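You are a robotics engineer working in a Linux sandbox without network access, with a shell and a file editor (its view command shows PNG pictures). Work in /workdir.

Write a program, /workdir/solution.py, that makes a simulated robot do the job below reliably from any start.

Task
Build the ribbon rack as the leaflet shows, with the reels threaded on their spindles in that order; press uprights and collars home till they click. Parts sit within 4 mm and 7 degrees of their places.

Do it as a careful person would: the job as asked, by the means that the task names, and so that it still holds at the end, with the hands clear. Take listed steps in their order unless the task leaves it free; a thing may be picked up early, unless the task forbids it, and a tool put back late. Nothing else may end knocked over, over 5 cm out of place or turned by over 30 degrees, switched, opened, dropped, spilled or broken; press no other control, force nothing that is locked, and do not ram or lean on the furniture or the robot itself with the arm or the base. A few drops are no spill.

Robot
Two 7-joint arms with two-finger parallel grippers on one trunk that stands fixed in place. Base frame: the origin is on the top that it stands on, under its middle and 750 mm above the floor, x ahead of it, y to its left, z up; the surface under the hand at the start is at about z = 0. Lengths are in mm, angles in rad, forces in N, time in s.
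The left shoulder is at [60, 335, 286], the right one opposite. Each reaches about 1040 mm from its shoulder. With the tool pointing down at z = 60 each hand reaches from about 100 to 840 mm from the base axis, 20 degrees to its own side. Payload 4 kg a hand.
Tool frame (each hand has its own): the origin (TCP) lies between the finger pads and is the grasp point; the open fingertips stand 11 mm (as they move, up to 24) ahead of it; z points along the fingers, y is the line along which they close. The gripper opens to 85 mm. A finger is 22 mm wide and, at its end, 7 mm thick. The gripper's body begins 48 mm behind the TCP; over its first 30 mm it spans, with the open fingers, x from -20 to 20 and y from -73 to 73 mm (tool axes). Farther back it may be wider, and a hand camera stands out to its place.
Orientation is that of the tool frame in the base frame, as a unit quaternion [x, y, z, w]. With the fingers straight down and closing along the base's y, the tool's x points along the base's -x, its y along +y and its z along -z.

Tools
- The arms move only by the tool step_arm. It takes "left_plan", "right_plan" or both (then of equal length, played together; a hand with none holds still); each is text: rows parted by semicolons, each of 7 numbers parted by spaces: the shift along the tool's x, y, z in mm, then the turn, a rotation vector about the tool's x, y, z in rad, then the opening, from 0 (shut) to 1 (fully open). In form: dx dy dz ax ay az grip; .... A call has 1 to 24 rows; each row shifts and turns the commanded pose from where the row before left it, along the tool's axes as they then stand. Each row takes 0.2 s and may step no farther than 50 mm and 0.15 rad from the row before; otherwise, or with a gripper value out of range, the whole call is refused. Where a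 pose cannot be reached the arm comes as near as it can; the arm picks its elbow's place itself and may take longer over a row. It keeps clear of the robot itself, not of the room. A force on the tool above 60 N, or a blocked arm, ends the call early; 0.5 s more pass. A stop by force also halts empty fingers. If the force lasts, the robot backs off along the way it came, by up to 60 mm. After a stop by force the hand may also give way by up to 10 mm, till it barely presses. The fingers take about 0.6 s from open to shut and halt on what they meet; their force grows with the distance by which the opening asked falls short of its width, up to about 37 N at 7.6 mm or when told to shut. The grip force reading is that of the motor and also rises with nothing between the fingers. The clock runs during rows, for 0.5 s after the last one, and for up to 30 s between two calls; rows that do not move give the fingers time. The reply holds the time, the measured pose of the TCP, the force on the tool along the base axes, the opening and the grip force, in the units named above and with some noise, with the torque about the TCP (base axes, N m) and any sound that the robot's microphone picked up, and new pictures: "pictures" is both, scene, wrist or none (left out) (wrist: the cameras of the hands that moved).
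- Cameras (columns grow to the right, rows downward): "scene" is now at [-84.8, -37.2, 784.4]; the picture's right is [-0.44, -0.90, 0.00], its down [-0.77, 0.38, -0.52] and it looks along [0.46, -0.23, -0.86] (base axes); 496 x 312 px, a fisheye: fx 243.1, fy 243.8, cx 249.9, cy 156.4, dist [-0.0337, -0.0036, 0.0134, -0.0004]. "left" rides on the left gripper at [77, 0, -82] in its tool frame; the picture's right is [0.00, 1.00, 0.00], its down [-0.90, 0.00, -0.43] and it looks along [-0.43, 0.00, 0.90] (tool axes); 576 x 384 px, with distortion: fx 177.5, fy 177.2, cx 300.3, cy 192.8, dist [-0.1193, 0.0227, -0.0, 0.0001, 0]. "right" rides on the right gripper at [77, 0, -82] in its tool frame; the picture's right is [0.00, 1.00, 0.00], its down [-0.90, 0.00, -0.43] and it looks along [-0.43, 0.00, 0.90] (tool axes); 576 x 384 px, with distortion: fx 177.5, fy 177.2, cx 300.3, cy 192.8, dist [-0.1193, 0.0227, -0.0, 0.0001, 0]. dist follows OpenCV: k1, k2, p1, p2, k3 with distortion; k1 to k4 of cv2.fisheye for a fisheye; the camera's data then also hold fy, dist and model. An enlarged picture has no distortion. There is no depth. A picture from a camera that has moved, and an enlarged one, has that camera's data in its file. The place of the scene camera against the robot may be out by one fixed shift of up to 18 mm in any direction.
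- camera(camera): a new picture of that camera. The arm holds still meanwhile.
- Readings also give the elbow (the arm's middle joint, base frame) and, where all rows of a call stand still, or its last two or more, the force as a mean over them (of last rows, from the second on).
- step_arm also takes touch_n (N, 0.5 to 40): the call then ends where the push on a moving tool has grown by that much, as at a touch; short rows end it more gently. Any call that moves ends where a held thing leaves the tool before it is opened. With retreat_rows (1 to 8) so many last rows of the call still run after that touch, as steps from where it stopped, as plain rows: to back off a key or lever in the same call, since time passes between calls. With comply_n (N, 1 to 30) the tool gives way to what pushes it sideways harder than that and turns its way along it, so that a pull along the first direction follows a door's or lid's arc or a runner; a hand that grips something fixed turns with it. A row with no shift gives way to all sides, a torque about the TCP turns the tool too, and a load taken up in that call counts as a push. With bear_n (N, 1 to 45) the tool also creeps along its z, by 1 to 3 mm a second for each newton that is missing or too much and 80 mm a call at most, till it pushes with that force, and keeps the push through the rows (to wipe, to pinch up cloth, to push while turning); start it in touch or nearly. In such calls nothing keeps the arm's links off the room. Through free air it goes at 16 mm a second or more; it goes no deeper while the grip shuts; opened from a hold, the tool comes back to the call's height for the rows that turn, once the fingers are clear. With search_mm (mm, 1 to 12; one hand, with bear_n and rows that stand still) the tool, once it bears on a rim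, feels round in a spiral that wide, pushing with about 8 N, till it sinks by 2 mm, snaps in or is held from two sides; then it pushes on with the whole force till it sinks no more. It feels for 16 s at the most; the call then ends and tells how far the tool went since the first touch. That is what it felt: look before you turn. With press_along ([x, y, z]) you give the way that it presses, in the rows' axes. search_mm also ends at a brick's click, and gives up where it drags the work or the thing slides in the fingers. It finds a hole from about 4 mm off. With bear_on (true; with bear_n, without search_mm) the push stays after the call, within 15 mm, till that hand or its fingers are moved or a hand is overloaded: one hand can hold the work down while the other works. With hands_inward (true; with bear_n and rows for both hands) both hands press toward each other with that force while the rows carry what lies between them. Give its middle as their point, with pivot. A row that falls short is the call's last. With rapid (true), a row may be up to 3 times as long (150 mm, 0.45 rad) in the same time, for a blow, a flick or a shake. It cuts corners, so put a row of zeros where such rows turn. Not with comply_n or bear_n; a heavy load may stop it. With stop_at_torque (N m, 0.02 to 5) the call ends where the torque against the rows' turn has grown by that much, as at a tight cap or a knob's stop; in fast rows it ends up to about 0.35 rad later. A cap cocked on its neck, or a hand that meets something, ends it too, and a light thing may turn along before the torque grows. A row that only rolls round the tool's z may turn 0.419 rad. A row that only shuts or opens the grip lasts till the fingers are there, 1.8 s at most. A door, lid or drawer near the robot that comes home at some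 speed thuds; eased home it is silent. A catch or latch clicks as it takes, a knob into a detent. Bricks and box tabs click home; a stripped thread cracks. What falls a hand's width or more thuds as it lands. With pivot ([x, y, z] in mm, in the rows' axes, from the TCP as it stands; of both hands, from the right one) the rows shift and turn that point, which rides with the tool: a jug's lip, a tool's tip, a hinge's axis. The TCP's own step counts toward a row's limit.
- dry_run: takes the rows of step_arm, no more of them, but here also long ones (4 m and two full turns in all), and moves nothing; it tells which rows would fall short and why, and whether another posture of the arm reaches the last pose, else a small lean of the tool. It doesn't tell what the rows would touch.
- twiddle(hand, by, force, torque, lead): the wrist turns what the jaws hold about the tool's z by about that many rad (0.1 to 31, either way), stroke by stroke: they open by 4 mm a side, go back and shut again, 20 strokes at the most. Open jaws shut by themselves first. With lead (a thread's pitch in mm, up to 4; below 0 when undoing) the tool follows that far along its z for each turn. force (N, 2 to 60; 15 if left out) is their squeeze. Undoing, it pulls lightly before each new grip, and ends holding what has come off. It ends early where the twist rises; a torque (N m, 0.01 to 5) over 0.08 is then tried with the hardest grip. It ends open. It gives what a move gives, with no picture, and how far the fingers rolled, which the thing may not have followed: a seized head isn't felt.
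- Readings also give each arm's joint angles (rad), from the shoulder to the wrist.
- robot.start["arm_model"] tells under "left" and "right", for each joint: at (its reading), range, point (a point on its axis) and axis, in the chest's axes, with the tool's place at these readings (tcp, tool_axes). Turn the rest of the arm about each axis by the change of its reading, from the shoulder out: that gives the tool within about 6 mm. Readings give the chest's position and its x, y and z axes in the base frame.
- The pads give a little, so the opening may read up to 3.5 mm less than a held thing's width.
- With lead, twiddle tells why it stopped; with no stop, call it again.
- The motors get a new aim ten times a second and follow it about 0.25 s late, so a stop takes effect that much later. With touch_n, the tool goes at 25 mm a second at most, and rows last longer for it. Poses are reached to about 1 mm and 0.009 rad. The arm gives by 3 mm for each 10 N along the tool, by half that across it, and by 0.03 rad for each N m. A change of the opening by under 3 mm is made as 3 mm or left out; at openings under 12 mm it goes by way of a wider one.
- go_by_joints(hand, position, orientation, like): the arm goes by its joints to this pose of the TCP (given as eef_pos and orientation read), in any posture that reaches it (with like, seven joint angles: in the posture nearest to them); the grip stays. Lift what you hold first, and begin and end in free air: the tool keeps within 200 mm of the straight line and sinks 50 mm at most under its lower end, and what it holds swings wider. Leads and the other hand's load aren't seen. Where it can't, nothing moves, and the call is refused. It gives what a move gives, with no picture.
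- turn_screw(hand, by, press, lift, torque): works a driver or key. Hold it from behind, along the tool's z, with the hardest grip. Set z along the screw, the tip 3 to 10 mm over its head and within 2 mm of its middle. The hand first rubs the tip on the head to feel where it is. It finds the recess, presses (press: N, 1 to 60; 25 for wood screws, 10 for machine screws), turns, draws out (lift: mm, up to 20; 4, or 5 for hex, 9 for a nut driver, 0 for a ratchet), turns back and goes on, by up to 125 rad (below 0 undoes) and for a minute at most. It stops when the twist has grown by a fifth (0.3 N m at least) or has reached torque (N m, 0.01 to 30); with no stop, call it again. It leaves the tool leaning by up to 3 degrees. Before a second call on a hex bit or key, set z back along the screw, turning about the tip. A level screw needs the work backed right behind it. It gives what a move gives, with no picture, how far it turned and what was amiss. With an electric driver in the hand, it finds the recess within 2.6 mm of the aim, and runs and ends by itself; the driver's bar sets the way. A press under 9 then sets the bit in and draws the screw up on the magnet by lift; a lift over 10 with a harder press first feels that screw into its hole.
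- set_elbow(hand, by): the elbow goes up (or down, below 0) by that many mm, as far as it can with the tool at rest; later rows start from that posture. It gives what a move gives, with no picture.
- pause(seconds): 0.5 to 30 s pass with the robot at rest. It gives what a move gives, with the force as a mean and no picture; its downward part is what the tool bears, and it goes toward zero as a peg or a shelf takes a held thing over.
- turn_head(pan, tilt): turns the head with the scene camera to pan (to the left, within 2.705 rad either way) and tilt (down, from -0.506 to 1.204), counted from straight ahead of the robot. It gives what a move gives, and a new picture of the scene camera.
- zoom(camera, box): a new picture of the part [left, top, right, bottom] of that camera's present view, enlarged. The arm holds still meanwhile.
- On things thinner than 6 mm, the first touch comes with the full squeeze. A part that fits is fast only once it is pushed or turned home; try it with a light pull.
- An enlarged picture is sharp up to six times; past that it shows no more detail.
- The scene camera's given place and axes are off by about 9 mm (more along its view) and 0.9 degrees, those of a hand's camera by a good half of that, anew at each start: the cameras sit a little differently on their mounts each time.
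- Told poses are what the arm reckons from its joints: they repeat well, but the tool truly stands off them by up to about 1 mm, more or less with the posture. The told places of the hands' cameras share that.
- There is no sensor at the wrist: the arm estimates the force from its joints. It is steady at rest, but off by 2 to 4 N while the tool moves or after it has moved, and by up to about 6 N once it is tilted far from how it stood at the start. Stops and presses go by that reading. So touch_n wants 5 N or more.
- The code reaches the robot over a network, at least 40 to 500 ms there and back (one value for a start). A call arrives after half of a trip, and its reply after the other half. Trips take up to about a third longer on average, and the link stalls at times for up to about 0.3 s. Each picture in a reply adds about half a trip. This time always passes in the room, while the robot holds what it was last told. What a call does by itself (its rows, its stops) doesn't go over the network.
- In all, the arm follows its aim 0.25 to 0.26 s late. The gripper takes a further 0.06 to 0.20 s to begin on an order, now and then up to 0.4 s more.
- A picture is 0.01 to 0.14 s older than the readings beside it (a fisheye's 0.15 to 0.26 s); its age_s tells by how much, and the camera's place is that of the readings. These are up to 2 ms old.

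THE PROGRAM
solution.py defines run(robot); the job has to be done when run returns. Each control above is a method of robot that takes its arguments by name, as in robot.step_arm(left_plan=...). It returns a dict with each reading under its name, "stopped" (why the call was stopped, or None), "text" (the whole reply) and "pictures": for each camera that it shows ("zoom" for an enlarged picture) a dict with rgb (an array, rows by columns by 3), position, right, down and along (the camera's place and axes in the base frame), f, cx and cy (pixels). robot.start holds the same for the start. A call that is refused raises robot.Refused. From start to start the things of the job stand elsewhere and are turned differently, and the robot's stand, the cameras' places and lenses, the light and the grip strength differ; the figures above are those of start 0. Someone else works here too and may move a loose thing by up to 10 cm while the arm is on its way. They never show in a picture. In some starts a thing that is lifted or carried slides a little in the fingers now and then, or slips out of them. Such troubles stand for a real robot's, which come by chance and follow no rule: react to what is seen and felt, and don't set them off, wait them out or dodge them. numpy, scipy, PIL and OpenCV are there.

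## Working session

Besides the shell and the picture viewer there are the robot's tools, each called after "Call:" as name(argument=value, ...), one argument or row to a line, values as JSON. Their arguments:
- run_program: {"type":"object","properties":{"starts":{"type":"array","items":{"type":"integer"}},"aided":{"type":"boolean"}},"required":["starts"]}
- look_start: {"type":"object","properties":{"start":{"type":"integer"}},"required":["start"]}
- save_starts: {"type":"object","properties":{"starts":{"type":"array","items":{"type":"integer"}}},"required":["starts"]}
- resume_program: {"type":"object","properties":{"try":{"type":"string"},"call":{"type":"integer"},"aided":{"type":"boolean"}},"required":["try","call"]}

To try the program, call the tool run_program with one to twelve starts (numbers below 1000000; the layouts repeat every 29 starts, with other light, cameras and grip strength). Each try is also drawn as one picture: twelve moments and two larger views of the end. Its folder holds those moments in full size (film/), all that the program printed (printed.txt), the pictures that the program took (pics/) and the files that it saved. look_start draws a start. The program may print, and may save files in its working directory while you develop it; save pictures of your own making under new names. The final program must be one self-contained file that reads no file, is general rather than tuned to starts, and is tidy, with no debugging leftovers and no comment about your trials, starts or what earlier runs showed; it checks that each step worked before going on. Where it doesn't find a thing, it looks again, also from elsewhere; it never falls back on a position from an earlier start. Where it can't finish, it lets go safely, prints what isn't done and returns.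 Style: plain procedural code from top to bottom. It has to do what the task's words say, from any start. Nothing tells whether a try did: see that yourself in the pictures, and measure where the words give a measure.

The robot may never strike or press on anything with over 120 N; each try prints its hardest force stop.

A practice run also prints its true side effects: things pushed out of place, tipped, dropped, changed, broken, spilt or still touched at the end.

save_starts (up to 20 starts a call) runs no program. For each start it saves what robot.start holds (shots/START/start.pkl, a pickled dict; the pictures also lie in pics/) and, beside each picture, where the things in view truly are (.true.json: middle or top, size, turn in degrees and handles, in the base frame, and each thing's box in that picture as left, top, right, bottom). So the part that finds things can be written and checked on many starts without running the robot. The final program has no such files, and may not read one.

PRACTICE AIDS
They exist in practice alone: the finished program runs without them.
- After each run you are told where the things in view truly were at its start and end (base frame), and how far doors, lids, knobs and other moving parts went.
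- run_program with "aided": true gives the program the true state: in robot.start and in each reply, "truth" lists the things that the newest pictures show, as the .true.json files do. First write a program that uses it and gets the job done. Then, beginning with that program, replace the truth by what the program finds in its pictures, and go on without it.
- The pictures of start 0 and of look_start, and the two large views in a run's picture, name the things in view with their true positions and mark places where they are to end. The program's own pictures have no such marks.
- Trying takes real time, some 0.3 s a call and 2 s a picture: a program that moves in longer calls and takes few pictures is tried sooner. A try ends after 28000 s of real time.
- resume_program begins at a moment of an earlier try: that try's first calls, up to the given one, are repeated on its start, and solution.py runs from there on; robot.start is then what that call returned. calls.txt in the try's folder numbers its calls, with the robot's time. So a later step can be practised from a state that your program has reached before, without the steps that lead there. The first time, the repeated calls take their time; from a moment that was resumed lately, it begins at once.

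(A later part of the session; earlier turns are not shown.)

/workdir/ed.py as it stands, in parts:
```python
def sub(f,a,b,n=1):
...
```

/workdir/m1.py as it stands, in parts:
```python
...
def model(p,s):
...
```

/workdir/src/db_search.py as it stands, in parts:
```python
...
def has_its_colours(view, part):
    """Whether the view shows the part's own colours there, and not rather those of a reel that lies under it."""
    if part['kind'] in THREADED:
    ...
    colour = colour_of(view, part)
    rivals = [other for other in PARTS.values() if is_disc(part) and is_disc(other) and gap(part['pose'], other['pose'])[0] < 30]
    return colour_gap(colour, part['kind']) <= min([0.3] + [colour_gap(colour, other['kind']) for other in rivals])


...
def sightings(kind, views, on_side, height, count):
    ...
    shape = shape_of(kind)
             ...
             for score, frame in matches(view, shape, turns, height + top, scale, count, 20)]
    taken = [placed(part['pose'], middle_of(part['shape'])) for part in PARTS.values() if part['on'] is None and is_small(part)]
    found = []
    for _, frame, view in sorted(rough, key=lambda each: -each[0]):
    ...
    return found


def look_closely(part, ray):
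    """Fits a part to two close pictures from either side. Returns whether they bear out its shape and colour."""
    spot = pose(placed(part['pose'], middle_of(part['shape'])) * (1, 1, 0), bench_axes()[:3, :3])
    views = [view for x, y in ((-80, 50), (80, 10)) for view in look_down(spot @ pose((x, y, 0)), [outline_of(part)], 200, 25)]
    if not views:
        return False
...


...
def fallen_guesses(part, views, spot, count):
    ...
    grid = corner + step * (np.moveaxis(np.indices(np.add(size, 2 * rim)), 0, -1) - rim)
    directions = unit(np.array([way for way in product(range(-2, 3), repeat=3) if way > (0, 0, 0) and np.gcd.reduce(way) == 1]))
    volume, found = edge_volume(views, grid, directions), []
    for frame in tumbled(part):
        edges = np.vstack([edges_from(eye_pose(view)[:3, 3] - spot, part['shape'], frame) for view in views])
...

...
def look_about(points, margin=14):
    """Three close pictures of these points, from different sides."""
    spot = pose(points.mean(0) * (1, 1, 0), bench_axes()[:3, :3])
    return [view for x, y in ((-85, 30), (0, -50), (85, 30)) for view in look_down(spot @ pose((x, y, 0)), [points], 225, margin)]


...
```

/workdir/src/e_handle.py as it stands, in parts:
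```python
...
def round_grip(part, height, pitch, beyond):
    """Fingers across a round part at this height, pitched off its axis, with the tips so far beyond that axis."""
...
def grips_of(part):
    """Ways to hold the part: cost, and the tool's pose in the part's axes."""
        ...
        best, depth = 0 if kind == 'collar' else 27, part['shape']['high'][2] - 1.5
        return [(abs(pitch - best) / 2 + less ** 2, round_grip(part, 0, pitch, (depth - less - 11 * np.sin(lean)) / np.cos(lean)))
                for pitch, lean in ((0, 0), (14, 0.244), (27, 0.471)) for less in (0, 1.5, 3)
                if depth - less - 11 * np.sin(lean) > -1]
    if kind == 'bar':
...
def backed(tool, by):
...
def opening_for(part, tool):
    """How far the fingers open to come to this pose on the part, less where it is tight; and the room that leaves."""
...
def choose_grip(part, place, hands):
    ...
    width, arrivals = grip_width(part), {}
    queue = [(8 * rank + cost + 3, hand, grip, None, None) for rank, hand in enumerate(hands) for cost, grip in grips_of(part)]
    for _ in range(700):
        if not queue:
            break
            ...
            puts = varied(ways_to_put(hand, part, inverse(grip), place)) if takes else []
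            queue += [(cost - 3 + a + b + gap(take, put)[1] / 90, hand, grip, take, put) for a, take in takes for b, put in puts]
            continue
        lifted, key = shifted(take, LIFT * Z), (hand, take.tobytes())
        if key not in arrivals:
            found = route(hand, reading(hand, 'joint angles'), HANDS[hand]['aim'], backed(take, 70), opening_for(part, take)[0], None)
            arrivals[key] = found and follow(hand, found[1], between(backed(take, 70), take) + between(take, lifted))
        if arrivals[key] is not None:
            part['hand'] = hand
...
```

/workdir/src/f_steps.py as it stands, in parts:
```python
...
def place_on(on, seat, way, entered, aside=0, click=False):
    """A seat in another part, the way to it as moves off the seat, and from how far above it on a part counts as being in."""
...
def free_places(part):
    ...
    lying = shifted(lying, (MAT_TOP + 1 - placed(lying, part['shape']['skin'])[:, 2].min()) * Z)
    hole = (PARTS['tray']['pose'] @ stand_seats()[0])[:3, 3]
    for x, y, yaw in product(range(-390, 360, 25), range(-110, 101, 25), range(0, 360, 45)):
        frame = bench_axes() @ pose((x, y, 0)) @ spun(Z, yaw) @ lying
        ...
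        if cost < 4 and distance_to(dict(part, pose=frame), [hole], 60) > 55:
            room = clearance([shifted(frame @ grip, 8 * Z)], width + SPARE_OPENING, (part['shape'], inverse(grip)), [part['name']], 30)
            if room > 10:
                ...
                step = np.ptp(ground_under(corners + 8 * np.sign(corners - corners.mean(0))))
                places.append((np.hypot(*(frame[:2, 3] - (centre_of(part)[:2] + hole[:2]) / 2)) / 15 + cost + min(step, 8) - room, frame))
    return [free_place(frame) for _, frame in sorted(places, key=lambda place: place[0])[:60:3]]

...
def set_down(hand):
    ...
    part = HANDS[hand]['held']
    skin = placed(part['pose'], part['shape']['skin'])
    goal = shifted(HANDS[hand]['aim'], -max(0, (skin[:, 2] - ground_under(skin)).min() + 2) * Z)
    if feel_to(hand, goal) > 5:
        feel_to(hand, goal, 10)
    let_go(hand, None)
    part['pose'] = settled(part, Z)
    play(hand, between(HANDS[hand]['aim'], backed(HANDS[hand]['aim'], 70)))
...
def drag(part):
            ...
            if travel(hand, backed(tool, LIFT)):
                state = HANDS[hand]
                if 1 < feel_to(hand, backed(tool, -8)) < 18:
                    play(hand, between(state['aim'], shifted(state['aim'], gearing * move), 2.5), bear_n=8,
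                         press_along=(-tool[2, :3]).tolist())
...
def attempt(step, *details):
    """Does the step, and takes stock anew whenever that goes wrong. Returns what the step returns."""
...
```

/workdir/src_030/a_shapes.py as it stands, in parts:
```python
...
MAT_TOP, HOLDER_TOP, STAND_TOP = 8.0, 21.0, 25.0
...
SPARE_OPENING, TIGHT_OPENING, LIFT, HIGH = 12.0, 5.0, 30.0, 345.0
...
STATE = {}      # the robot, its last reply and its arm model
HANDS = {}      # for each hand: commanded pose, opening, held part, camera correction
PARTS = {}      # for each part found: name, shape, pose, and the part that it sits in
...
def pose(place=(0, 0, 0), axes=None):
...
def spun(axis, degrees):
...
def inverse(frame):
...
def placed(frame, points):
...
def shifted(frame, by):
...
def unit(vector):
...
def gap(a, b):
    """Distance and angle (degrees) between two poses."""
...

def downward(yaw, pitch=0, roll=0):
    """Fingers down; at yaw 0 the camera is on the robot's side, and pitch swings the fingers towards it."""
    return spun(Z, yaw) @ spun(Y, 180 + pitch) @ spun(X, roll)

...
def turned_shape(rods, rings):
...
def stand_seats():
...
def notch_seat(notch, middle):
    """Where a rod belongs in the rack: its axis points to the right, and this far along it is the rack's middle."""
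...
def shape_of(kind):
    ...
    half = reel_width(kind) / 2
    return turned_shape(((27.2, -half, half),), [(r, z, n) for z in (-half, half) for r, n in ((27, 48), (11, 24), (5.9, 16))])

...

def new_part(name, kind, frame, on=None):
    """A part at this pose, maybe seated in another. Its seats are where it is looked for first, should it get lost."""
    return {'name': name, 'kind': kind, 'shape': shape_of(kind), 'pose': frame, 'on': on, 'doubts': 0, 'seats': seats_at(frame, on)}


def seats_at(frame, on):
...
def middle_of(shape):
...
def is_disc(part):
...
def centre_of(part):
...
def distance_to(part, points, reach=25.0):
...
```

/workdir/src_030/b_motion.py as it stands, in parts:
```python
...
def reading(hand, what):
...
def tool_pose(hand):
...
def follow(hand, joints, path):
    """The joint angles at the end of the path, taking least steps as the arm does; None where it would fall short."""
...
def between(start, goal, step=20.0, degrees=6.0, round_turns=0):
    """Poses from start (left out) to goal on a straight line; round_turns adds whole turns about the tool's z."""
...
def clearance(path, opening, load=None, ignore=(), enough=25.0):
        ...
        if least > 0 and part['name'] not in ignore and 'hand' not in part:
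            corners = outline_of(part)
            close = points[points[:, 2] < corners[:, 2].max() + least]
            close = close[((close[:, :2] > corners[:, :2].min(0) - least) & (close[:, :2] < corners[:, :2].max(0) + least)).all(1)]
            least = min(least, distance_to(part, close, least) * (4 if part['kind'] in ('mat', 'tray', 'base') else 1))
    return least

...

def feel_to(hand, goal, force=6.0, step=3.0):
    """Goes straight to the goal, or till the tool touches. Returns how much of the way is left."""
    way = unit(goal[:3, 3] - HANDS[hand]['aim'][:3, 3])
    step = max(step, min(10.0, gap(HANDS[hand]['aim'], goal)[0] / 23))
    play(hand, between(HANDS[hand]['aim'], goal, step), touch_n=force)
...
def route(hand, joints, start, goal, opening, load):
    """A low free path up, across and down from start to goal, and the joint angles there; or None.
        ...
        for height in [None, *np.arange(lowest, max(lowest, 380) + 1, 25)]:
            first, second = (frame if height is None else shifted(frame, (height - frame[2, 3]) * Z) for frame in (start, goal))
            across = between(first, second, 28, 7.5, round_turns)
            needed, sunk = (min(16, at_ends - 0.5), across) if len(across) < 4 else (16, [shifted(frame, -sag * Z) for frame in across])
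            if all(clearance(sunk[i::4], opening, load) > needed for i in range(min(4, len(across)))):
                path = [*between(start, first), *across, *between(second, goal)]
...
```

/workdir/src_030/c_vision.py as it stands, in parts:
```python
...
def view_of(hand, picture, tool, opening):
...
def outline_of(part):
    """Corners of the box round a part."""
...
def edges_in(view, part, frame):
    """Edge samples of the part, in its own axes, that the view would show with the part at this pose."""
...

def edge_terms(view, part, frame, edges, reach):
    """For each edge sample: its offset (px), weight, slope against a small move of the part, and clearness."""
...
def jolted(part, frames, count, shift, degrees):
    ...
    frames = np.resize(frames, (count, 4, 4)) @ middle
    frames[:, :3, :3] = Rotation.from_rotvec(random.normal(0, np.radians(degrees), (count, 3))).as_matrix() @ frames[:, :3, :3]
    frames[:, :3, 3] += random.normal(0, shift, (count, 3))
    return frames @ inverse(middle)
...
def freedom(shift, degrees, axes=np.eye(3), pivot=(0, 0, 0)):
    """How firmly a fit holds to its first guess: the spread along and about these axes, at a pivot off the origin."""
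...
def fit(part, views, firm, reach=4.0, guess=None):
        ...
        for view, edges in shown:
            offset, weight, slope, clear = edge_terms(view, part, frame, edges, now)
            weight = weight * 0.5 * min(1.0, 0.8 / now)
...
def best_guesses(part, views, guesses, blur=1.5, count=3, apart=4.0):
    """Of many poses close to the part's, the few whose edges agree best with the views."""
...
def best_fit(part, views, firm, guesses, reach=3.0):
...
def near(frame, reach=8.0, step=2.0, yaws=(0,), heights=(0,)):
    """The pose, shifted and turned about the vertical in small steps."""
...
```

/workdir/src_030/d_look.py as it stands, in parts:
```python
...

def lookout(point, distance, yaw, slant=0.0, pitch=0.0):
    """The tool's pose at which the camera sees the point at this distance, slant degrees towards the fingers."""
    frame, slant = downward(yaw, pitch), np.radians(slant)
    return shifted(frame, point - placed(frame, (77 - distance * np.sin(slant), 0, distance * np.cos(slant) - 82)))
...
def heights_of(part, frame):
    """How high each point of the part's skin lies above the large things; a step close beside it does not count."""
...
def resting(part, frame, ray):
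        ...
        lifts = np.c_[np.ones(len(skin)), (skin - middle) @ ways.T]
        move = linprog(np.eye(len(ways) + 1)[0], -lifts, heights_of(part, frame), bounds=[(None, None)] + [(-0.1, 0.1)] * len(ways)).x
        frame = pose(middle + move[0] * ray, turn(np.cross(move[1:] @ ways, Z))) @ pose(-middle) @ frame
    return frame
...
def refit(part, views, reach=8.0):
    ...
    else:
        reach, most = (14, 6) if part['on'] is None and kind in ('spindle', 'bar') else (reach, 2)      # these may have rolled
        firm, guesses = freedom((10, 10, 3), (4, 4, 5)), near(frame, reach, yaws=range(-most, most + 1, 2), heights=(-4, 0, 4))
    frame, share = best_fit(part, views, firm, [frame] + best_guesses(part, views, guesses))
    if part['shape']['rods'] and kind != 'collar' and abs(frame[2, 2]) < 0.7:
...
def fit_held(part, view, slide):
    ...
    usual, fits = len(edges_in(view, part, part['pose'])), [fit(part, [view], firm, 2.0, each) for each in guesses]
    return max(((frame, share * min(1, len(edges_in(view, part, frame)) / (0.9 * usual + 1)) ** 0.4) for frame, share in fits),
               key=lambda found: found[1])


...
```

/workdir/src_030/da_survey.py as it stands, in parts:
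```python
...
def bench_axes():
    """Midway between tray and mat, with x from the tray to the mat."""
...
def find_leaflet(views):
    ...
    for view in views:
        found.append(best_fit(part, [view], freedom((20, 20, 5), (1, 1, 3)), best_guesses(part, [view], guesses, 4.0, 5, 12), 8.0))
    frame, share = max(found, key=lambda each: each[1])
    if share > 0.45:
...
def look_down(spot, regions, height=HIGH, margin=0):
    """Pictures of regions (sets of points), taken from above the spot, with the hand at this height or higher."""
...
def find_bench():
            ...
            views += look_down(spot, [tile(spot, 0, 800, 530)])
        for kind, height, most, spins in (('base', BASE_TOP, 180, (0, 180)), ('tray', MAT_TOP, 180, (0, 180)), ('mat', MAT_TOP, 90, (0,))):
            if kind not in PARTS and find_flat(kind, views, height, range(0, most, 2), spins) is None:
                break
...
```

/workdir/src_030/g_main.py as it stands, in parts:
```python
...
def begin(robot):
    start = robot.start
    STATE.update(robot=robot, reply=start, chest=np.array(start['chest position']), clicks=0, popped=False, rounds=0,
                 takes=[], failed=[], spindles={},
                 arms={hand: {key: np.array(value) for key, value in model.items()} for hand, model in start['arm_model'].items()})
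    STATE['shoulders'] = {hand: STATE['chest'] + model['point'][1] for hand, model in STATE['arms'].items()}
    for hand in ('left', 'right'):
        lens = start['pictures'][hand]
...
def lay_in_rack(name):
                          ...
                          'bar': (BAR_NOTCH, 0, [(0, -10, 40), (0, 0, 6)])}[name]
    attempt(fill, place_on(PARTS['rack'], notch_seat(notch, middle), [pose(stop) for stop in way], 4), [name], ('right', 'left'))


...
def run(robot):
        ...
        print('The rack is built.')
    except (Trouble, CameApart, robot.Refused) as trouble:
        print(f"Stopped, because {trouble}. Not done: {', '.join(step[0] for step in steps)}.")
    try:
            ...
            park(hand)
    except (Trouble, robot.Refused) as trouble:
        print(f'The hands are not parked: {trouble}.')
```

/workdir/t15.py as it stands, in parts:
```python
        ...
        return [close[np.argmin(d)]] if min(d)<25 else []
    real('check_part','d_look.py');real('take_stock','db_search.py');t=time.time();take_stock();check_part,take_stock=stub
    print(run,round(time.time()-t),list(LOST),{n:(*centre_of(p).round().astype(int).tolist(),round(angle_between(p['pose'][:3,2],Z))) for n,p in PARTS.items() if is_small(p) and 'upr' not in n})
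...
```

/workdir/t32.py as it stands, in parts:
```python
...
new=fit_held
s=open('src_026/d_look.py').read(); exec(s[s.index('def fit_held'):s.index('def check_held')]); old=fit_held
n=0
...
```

```bash
cd /workdir; python3 - <<'E'
exec(open('/tmp/e3.py').read())
f='a_shapes.py'
sub(f,"""    return turned_shape(((27.2, -half, half),), [(r, z, n) for z in (-half, half) for r, n in ((27, 48), (11, 24), (5.9, 16))])""",
"""    rings = [(r, z, n) for z in (-half, half) for r, n in ((27, 48), (11, 24), (5.9, 16))]
    return turned_shape(((27.2, -half, half),), rings)""")
sub(f,"""'on': on, 'doubts': 0, 'seats': seats_at(frame, on)}""","""'on': on, 'doubts': 0,
            'seats': seats_at(frame, on)}""")
sub(f,"def downward(yaw, pitch=0, roll=0):","def downward(yaw, pitch=0):")
sub(f," @ spun(Y, 180 + pitch) @ spun(X, roll)"," @ spun(Y, 180 + pitch)")
sub(f,"""def new_part(name""","""# ---------------------------------------------------------------- parts

def new_part(name""")
f='b_motion.py'
sub(f,"""            corners = outline_of(part)
            close = points[points[:, 2] < corners[:, 2].max() + least]
            close = close[((close[:, :2] > corners[:, :2].min(0) - least) & (close[:, :2] < corners[:, :2].max(0) + least)).all(1)]
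""","""            corners = outline_of(part)
            low, high = corners.min(0) - least, corners.max(0) + least
            close = points[points[:, 2] < high[2]]
            close = close[((close[:, :2] > low[:2]) & (close[:, :2] < high[:2])).all(1)]
""")
sub(f,"""            first, second = (frame if height is None else shifted(frame, (height - frame[2, 3]) * Z) for frame in (start, goal))
""","""            first, second = (end if height is None else shifted(end, (height - end[2, 3]) * Z) for end in (start, goal))
""")
sub(f,"""            needed, sunk = (min(16, at_ends - 0.5), across) if len(across) < 4 else (16, [shifted(frame, -sag * Z) for frame in across])
""","""            needed, sunk = (min(16, at_ends - 0.5), across) if len(across) < 4 else (16, shifted(np.array(across), -sag * Z))
""")
sub(f,"def feel_to(hand, goal, force=6.0, step=3.0):","def feel_to(hand, goal, force=6.0):")
sub(f,"    step = max(step, min(10.0, gap(HANDS[hand]['aim'], goal)[0] / 23))","    step = np.clip(gap(HANDS[hand]['aim'], goal)[0] / 23, 3, 10)")
f='c_vision.py'
sub(f,"""    frames[:, :3, :3] = Rotation.from_rotvec(random.normal(0, np.radians(degrees), (count, 3))).as_matrix() @ frames[:, :3, :3]
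""","""    turns = Rotation.from_rotvec(random.normal(0, np.radians(degrees), (count, 3)))
    frames[:, :3, :3] = turns.as_matrix() @ frames[:, :3, :3]
""")
sub(f,"def edge_terms(view, part, frame,","def edge_terms(view, frame,")
sub(f,"edge_terms(view, part, frame, edges, now)","edge_terms(view, frame, edges, now)")
sub(f,"placed(part['pose'], middle_of(part['shape']))\n    return ray","centre_of(part)\n    return ray")
f='d_look.py'
sub(f,"def lookout(point, distance, yaw, slant=0.0, pitch=0.0):","def lookout(point, distance, yaw, slant):")
sub(f,"downward(yaw, pitch), np.radians(slant)","downward(yaw), np.radians(slant)")
sub(f,"""    state = HANDS[hand]
    wide = dict(view_of(hand, state['lens'], tool_pose(hand), reading(hand, 'gripper_width')), told=tool_pose(hand) @ state['mount'])
""","""    state, tool = HANDS[hand], tool_pose(hand)
    wide = dict(view_of(hand, state['lens'], tool, reading(hand, 'gripper_width')), told=tool @ state['mount'])
""")
sub(f,"""        move = linprog(np.eye(len(ways) + 1)[0], -lifts, heights_of(part, frame), bounds=[(None, None)] + [(-0.1, 0.1)] * len(ways)).x
""","""        bounds = [(None, None)] + [(-0.1, 0.1)] * len(ways)
        move = linprog(np.eye(len(bounds))[0], -lifts, heights_of(part, frame), bounds=bounds).x
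""")
sub(f,"""        reach, most = (14, 6) if part['on'] is None and kind in ('spindle', 'bar') else (reach, 2)      # these may have rolled
        firm, guesses = freedom((10, 10, 3), (4, 4, 5)), near(frame, reach, yaws=range(-most, most + 1, 2), heights=(-4, 0, 4))
""","""        may_have_rolled = part['on'] is None and kind in ('spindle', 'bar')
        reach, most = (14, 6) if may_have_rolled else (reach, 2)
        firm, guesses = freedom((10, 10, 3), (4, 4, 5)), near(frame, reach, 2, range(-most, most + 1, 2), (-4, 0, 4))
""")
sub(f,"""    return max(((frame, share * min(1, len(edges_in(view, part, frame)) / (0.9 * usual + 1)) ** 0.4) for frame, share in fits),
               key=lambda found: found[1])
""","""    fits = [(frame, share * min(1, len(edges_in(view, part, frame)) / (0.9 * usual + 1)) ** 0.4) for frame, share in fits]
    return max(fits, key=lambda found: found[1])
""")
f='da_survey.py'
sub(f,"""        found.append(best_fit(part, [view], freedom((20, 20, 5), (1, 1, 3)), best_guesses(part, [view], guesses, 4.0, 5, 12), 8.0))
""","""        closest = best_guesses(part, [view], guesses, 4.0, 5, 12)
        found.append(best_fit(part, [view], freedom((20, 20, 5), (1, 1, 3)), closest, 8.0))
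""")
sub(f,"""(0, 180)), ('mat', MAT_TOP, 90, (0,))):""","""(0, 180)),
                                          ('mat', MAT_TOP, 90, (0,))):""")
f='db_search.py'
sub(f,"""    skin = placed(part['pose'], part['shape']['skin'])

    def free(up):
        moves = [up * ray + (x, y, 0) for x in (0, -4, 4) for y in (0, -4, 4)]
        return skin[:, 2].min() + up > 0 and any(all(distance_to(other, skin + move) > 0 for other in PARTS.values() if other is not part) for move in moves)
""","""    skin, others = placed(part['pose'], part['shape']['skin']), [other for other in PARTS.values() if other is not part]

    def free(up):
        skins = [skin + up * ray + (x, y, 0) for x in (0, -4, 4) for y in (0, -4, 4)]
        return skin[:, 2].min() + up > 0 and any(all(distance_to(other, moved) > 0 for other in others) for moved in skins)
""")
sub(f,"""    rivals = [other for other in PARTS.values() if is_disc(part) and is_disc(other) and gap(part['pose'], other['pose'])[0] < 30]
""","""    rivals = [other for other in PARTS.values()
              if is_disc(part) and is_disc(other) and gap(part['pose'], other['pose'])[0] < 30]
""")
sub(f,"taken = [placed(part['pose'], middle_of(part['shape'])) for","taken = [centre_of(part) for")
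sub(f,"""    spot = pose(placed(part['pose'], middle_of(part['shape'])) * (1, 1, 0), bench_axes()[:3, :3])
    views = [view for x, y in ((-80, 50), (80, 10)) for view in look_down(spot @ pose((x, y, 0)), [outline_of(part)], 200, 25)]
""","""    views = look_from(((-80, 50), (80, 10)), outline_of(part), 200, 25)
""")
sub(f,'''def look_closely(''','''def look_from(sides, points, height, margin):
    """A picture of the points from each of these places beside them."""
    spot = pose(points.mean(0) * (1, 1, 0), bench_axes()[:3, :3])
    return [view for side in sides for view in look_down(spot @ pose((*side, 0)), [points], height, margin)]


def look_closely(''')
sub(f,"""    spot = pose(points.mean(0) * (1, 1, 0), bench_axes()[:3, :3])
    return [view for x, y in ((-85, 30), (0, -50), (85, 30)) for view in look_down(spot @ pose((x, y, 0)), [points], 225, margin)]
""","""    return look_from(((-85, 30), (0, -50), (85, 30)), points, 225, margin)
""")
sub(f,"""    directions = unit(np.array([way for way in product(range(-2, 3), repeat=3) if way > (0, 0, 0) and np.gcd.reduce(way) == 1]))
""","""    directions = unit(np.array([way for way in product(range(-2, 3), repeat=3)
                                if way > (0, 0, 0) and np.gcd.reduce(way) == 1]))
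""")
f='e_handle.py'
sub(f,"""        return [(abs(pitch - best) / 2 + less ** 2, round_grip(part, 0, pitch, (depth - less - 11 * np.sin(lean)) / np.cos(lean)))
""","""        return [(abs(pitch - best) / 2 + less ** 2,
                 round_grip(part, 0, pitch, (depth - less - 11 * np.sin(lean)) / np.cos(lean)))
""")
sub(f,"""    queue = [(8 * rank + cost + 3, hand, grip, None, None) for rank, hand in enumerate(hands) for cost, grip in grips_of(part)]
""","""    queue = [(8 * rank + cost + 3, hand, grip, None, None)
             for rank, hand in enumerate(hands) for cost, grip in grips_of(part)]
""")
sub(f,"""hand, grip, take, put) for a, take in takes for b, put in puts]""","""hand, grip, take, put)
                      for a, take in takes for b, put in puts]""")
sub(f,"""            found = route(hand, reading(hand, 'joint angles'), HANDS[hand]['aim'], backed(take, 70), opening_for(part, take)[0], None)
            arrivals[key] = found and follow(hand, found[1], between(backed(take, 70), take) + between(take, lifted))
""","""            ahead, opening = backed(take, 70), opening_for(part, take)[0]
            found = route(hand, reading(hand, 'joint angles'), HANDS[hand]['aim'], ahead, opening, None)
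            arrivals[key] = found and follow(hand, found[1], between(ahead, take) + between(take, lifted))
""")
f='f_steps.py'
sub(f,"""    hole = (PARTS['tray']['pose'] @ stand_seats()[0])[:3, 3]
""","""    hole, load = (PARTS['tray']['pose'] @ stand_seats()[0])[:3, 3], (part['shape'], inverse(grip))
""")
sub(f,"width + SPARE_OPENING, (part['shape'], inverse(grip)), [part['name']], 30)","width + SPARE_OPENING, load, [part['name']], 30)")
sub(f,"""                places.append((np.hypot(*(frame[:2, 3] - (centre_of(part)[:2] + hole[:2]) / 2)) / 15 + cost + min(step, 8) - room, frame))
""","""                detour = np.hypot(*(frame[:3, 3] - (centre_of(part) + hole) / 2)[:2])
                places.append((detour / 15 + cost + min(step, 8) - room, frame))
""")
f='g_main.py'
sub(f,"""    STATE.update(robot=robot, reply=start, chest=np.array(start['chest position']), clicks=0, popped=False, rounds=0,
                 takes=[], failed=[], spindles={},
                 arms={hand: {key: np.array(value) for key, value in model.items()} for hand, model in start['arm_model'].items()})
    STATE['shoulders'] = {hand: STATE['chest'] + model['point'][1] for hand, model in STATE['arms'].items()}
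""","""    arms = {hand: {key: np.array(value) for key, value in model.items()} for hand, model in start['arm_model'].items()}
    STATE.update(robot=robot, reply=start, arms=arms, chest=np.array(start['chest position']),
                 clicks=0, popped=False, rounds=0, takes=[], failed=[], spindles={})
    STATE['shoulders'] = {hand: STATE['chest'] + model['point'][1] for hand, model in arms.items()}
""")
sub(f,"""    attempt(fill, place_on(PARTS['rack'], notch_seat(notch, middle), [pose(stop) for stop in way], 4), [name], ('right', 'left'))
""","""    place = place_on(PARTS['rack'], notch_seat(notch, middle), [pose(stop) for stop in way], 4)
    attempt(fill, place, [name], ('right', 'left'))
""")
sub(f,"    except (Trouble, CameApart, robot.Refused) as trouble:\n","    except Exception as trouble:    # whatever stops the job, the hands still have to let go safely\n")
sub(f,"    except (Trouble, robot.Refused) as trouble:\n","    except Exception as trouble:\n")
E
awk 'length>126 {print FILENAME": "$0}' src/[a-y]*.py; python3 mk.py dev.py; cp -r src src_031
```

```text
2438 lines ['a_shapes.py', 'b_motion.py', 'c_vision.py', 'd_look.py', 'da_survey.py', 'db_search.py', 'e_handle.py', 'f_steps.py', 'g_main.py', 'z_dev.py']
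```

```bash
cd /workdir; cat >> src/z_dev.py <<'E'
import builtins, sys
def print(*a):
    builtins.print(*a); e = sys.exc_info()[1]
    if e is not None and not isinstance(e, (Trouble, CameApart)): builtins.print(traceback.format_exc()[-700:])
E
python3 mk.py dev.py
```

```text
2442 lines ['a_shapes.py', 'b_motion.py', 'c_vision.py', 'd_look.py', 'da_survey.py', 'db_search.py', 'e_handle.py', 'f_steps.py', 'g_main.py', 'z_dev.py']
```

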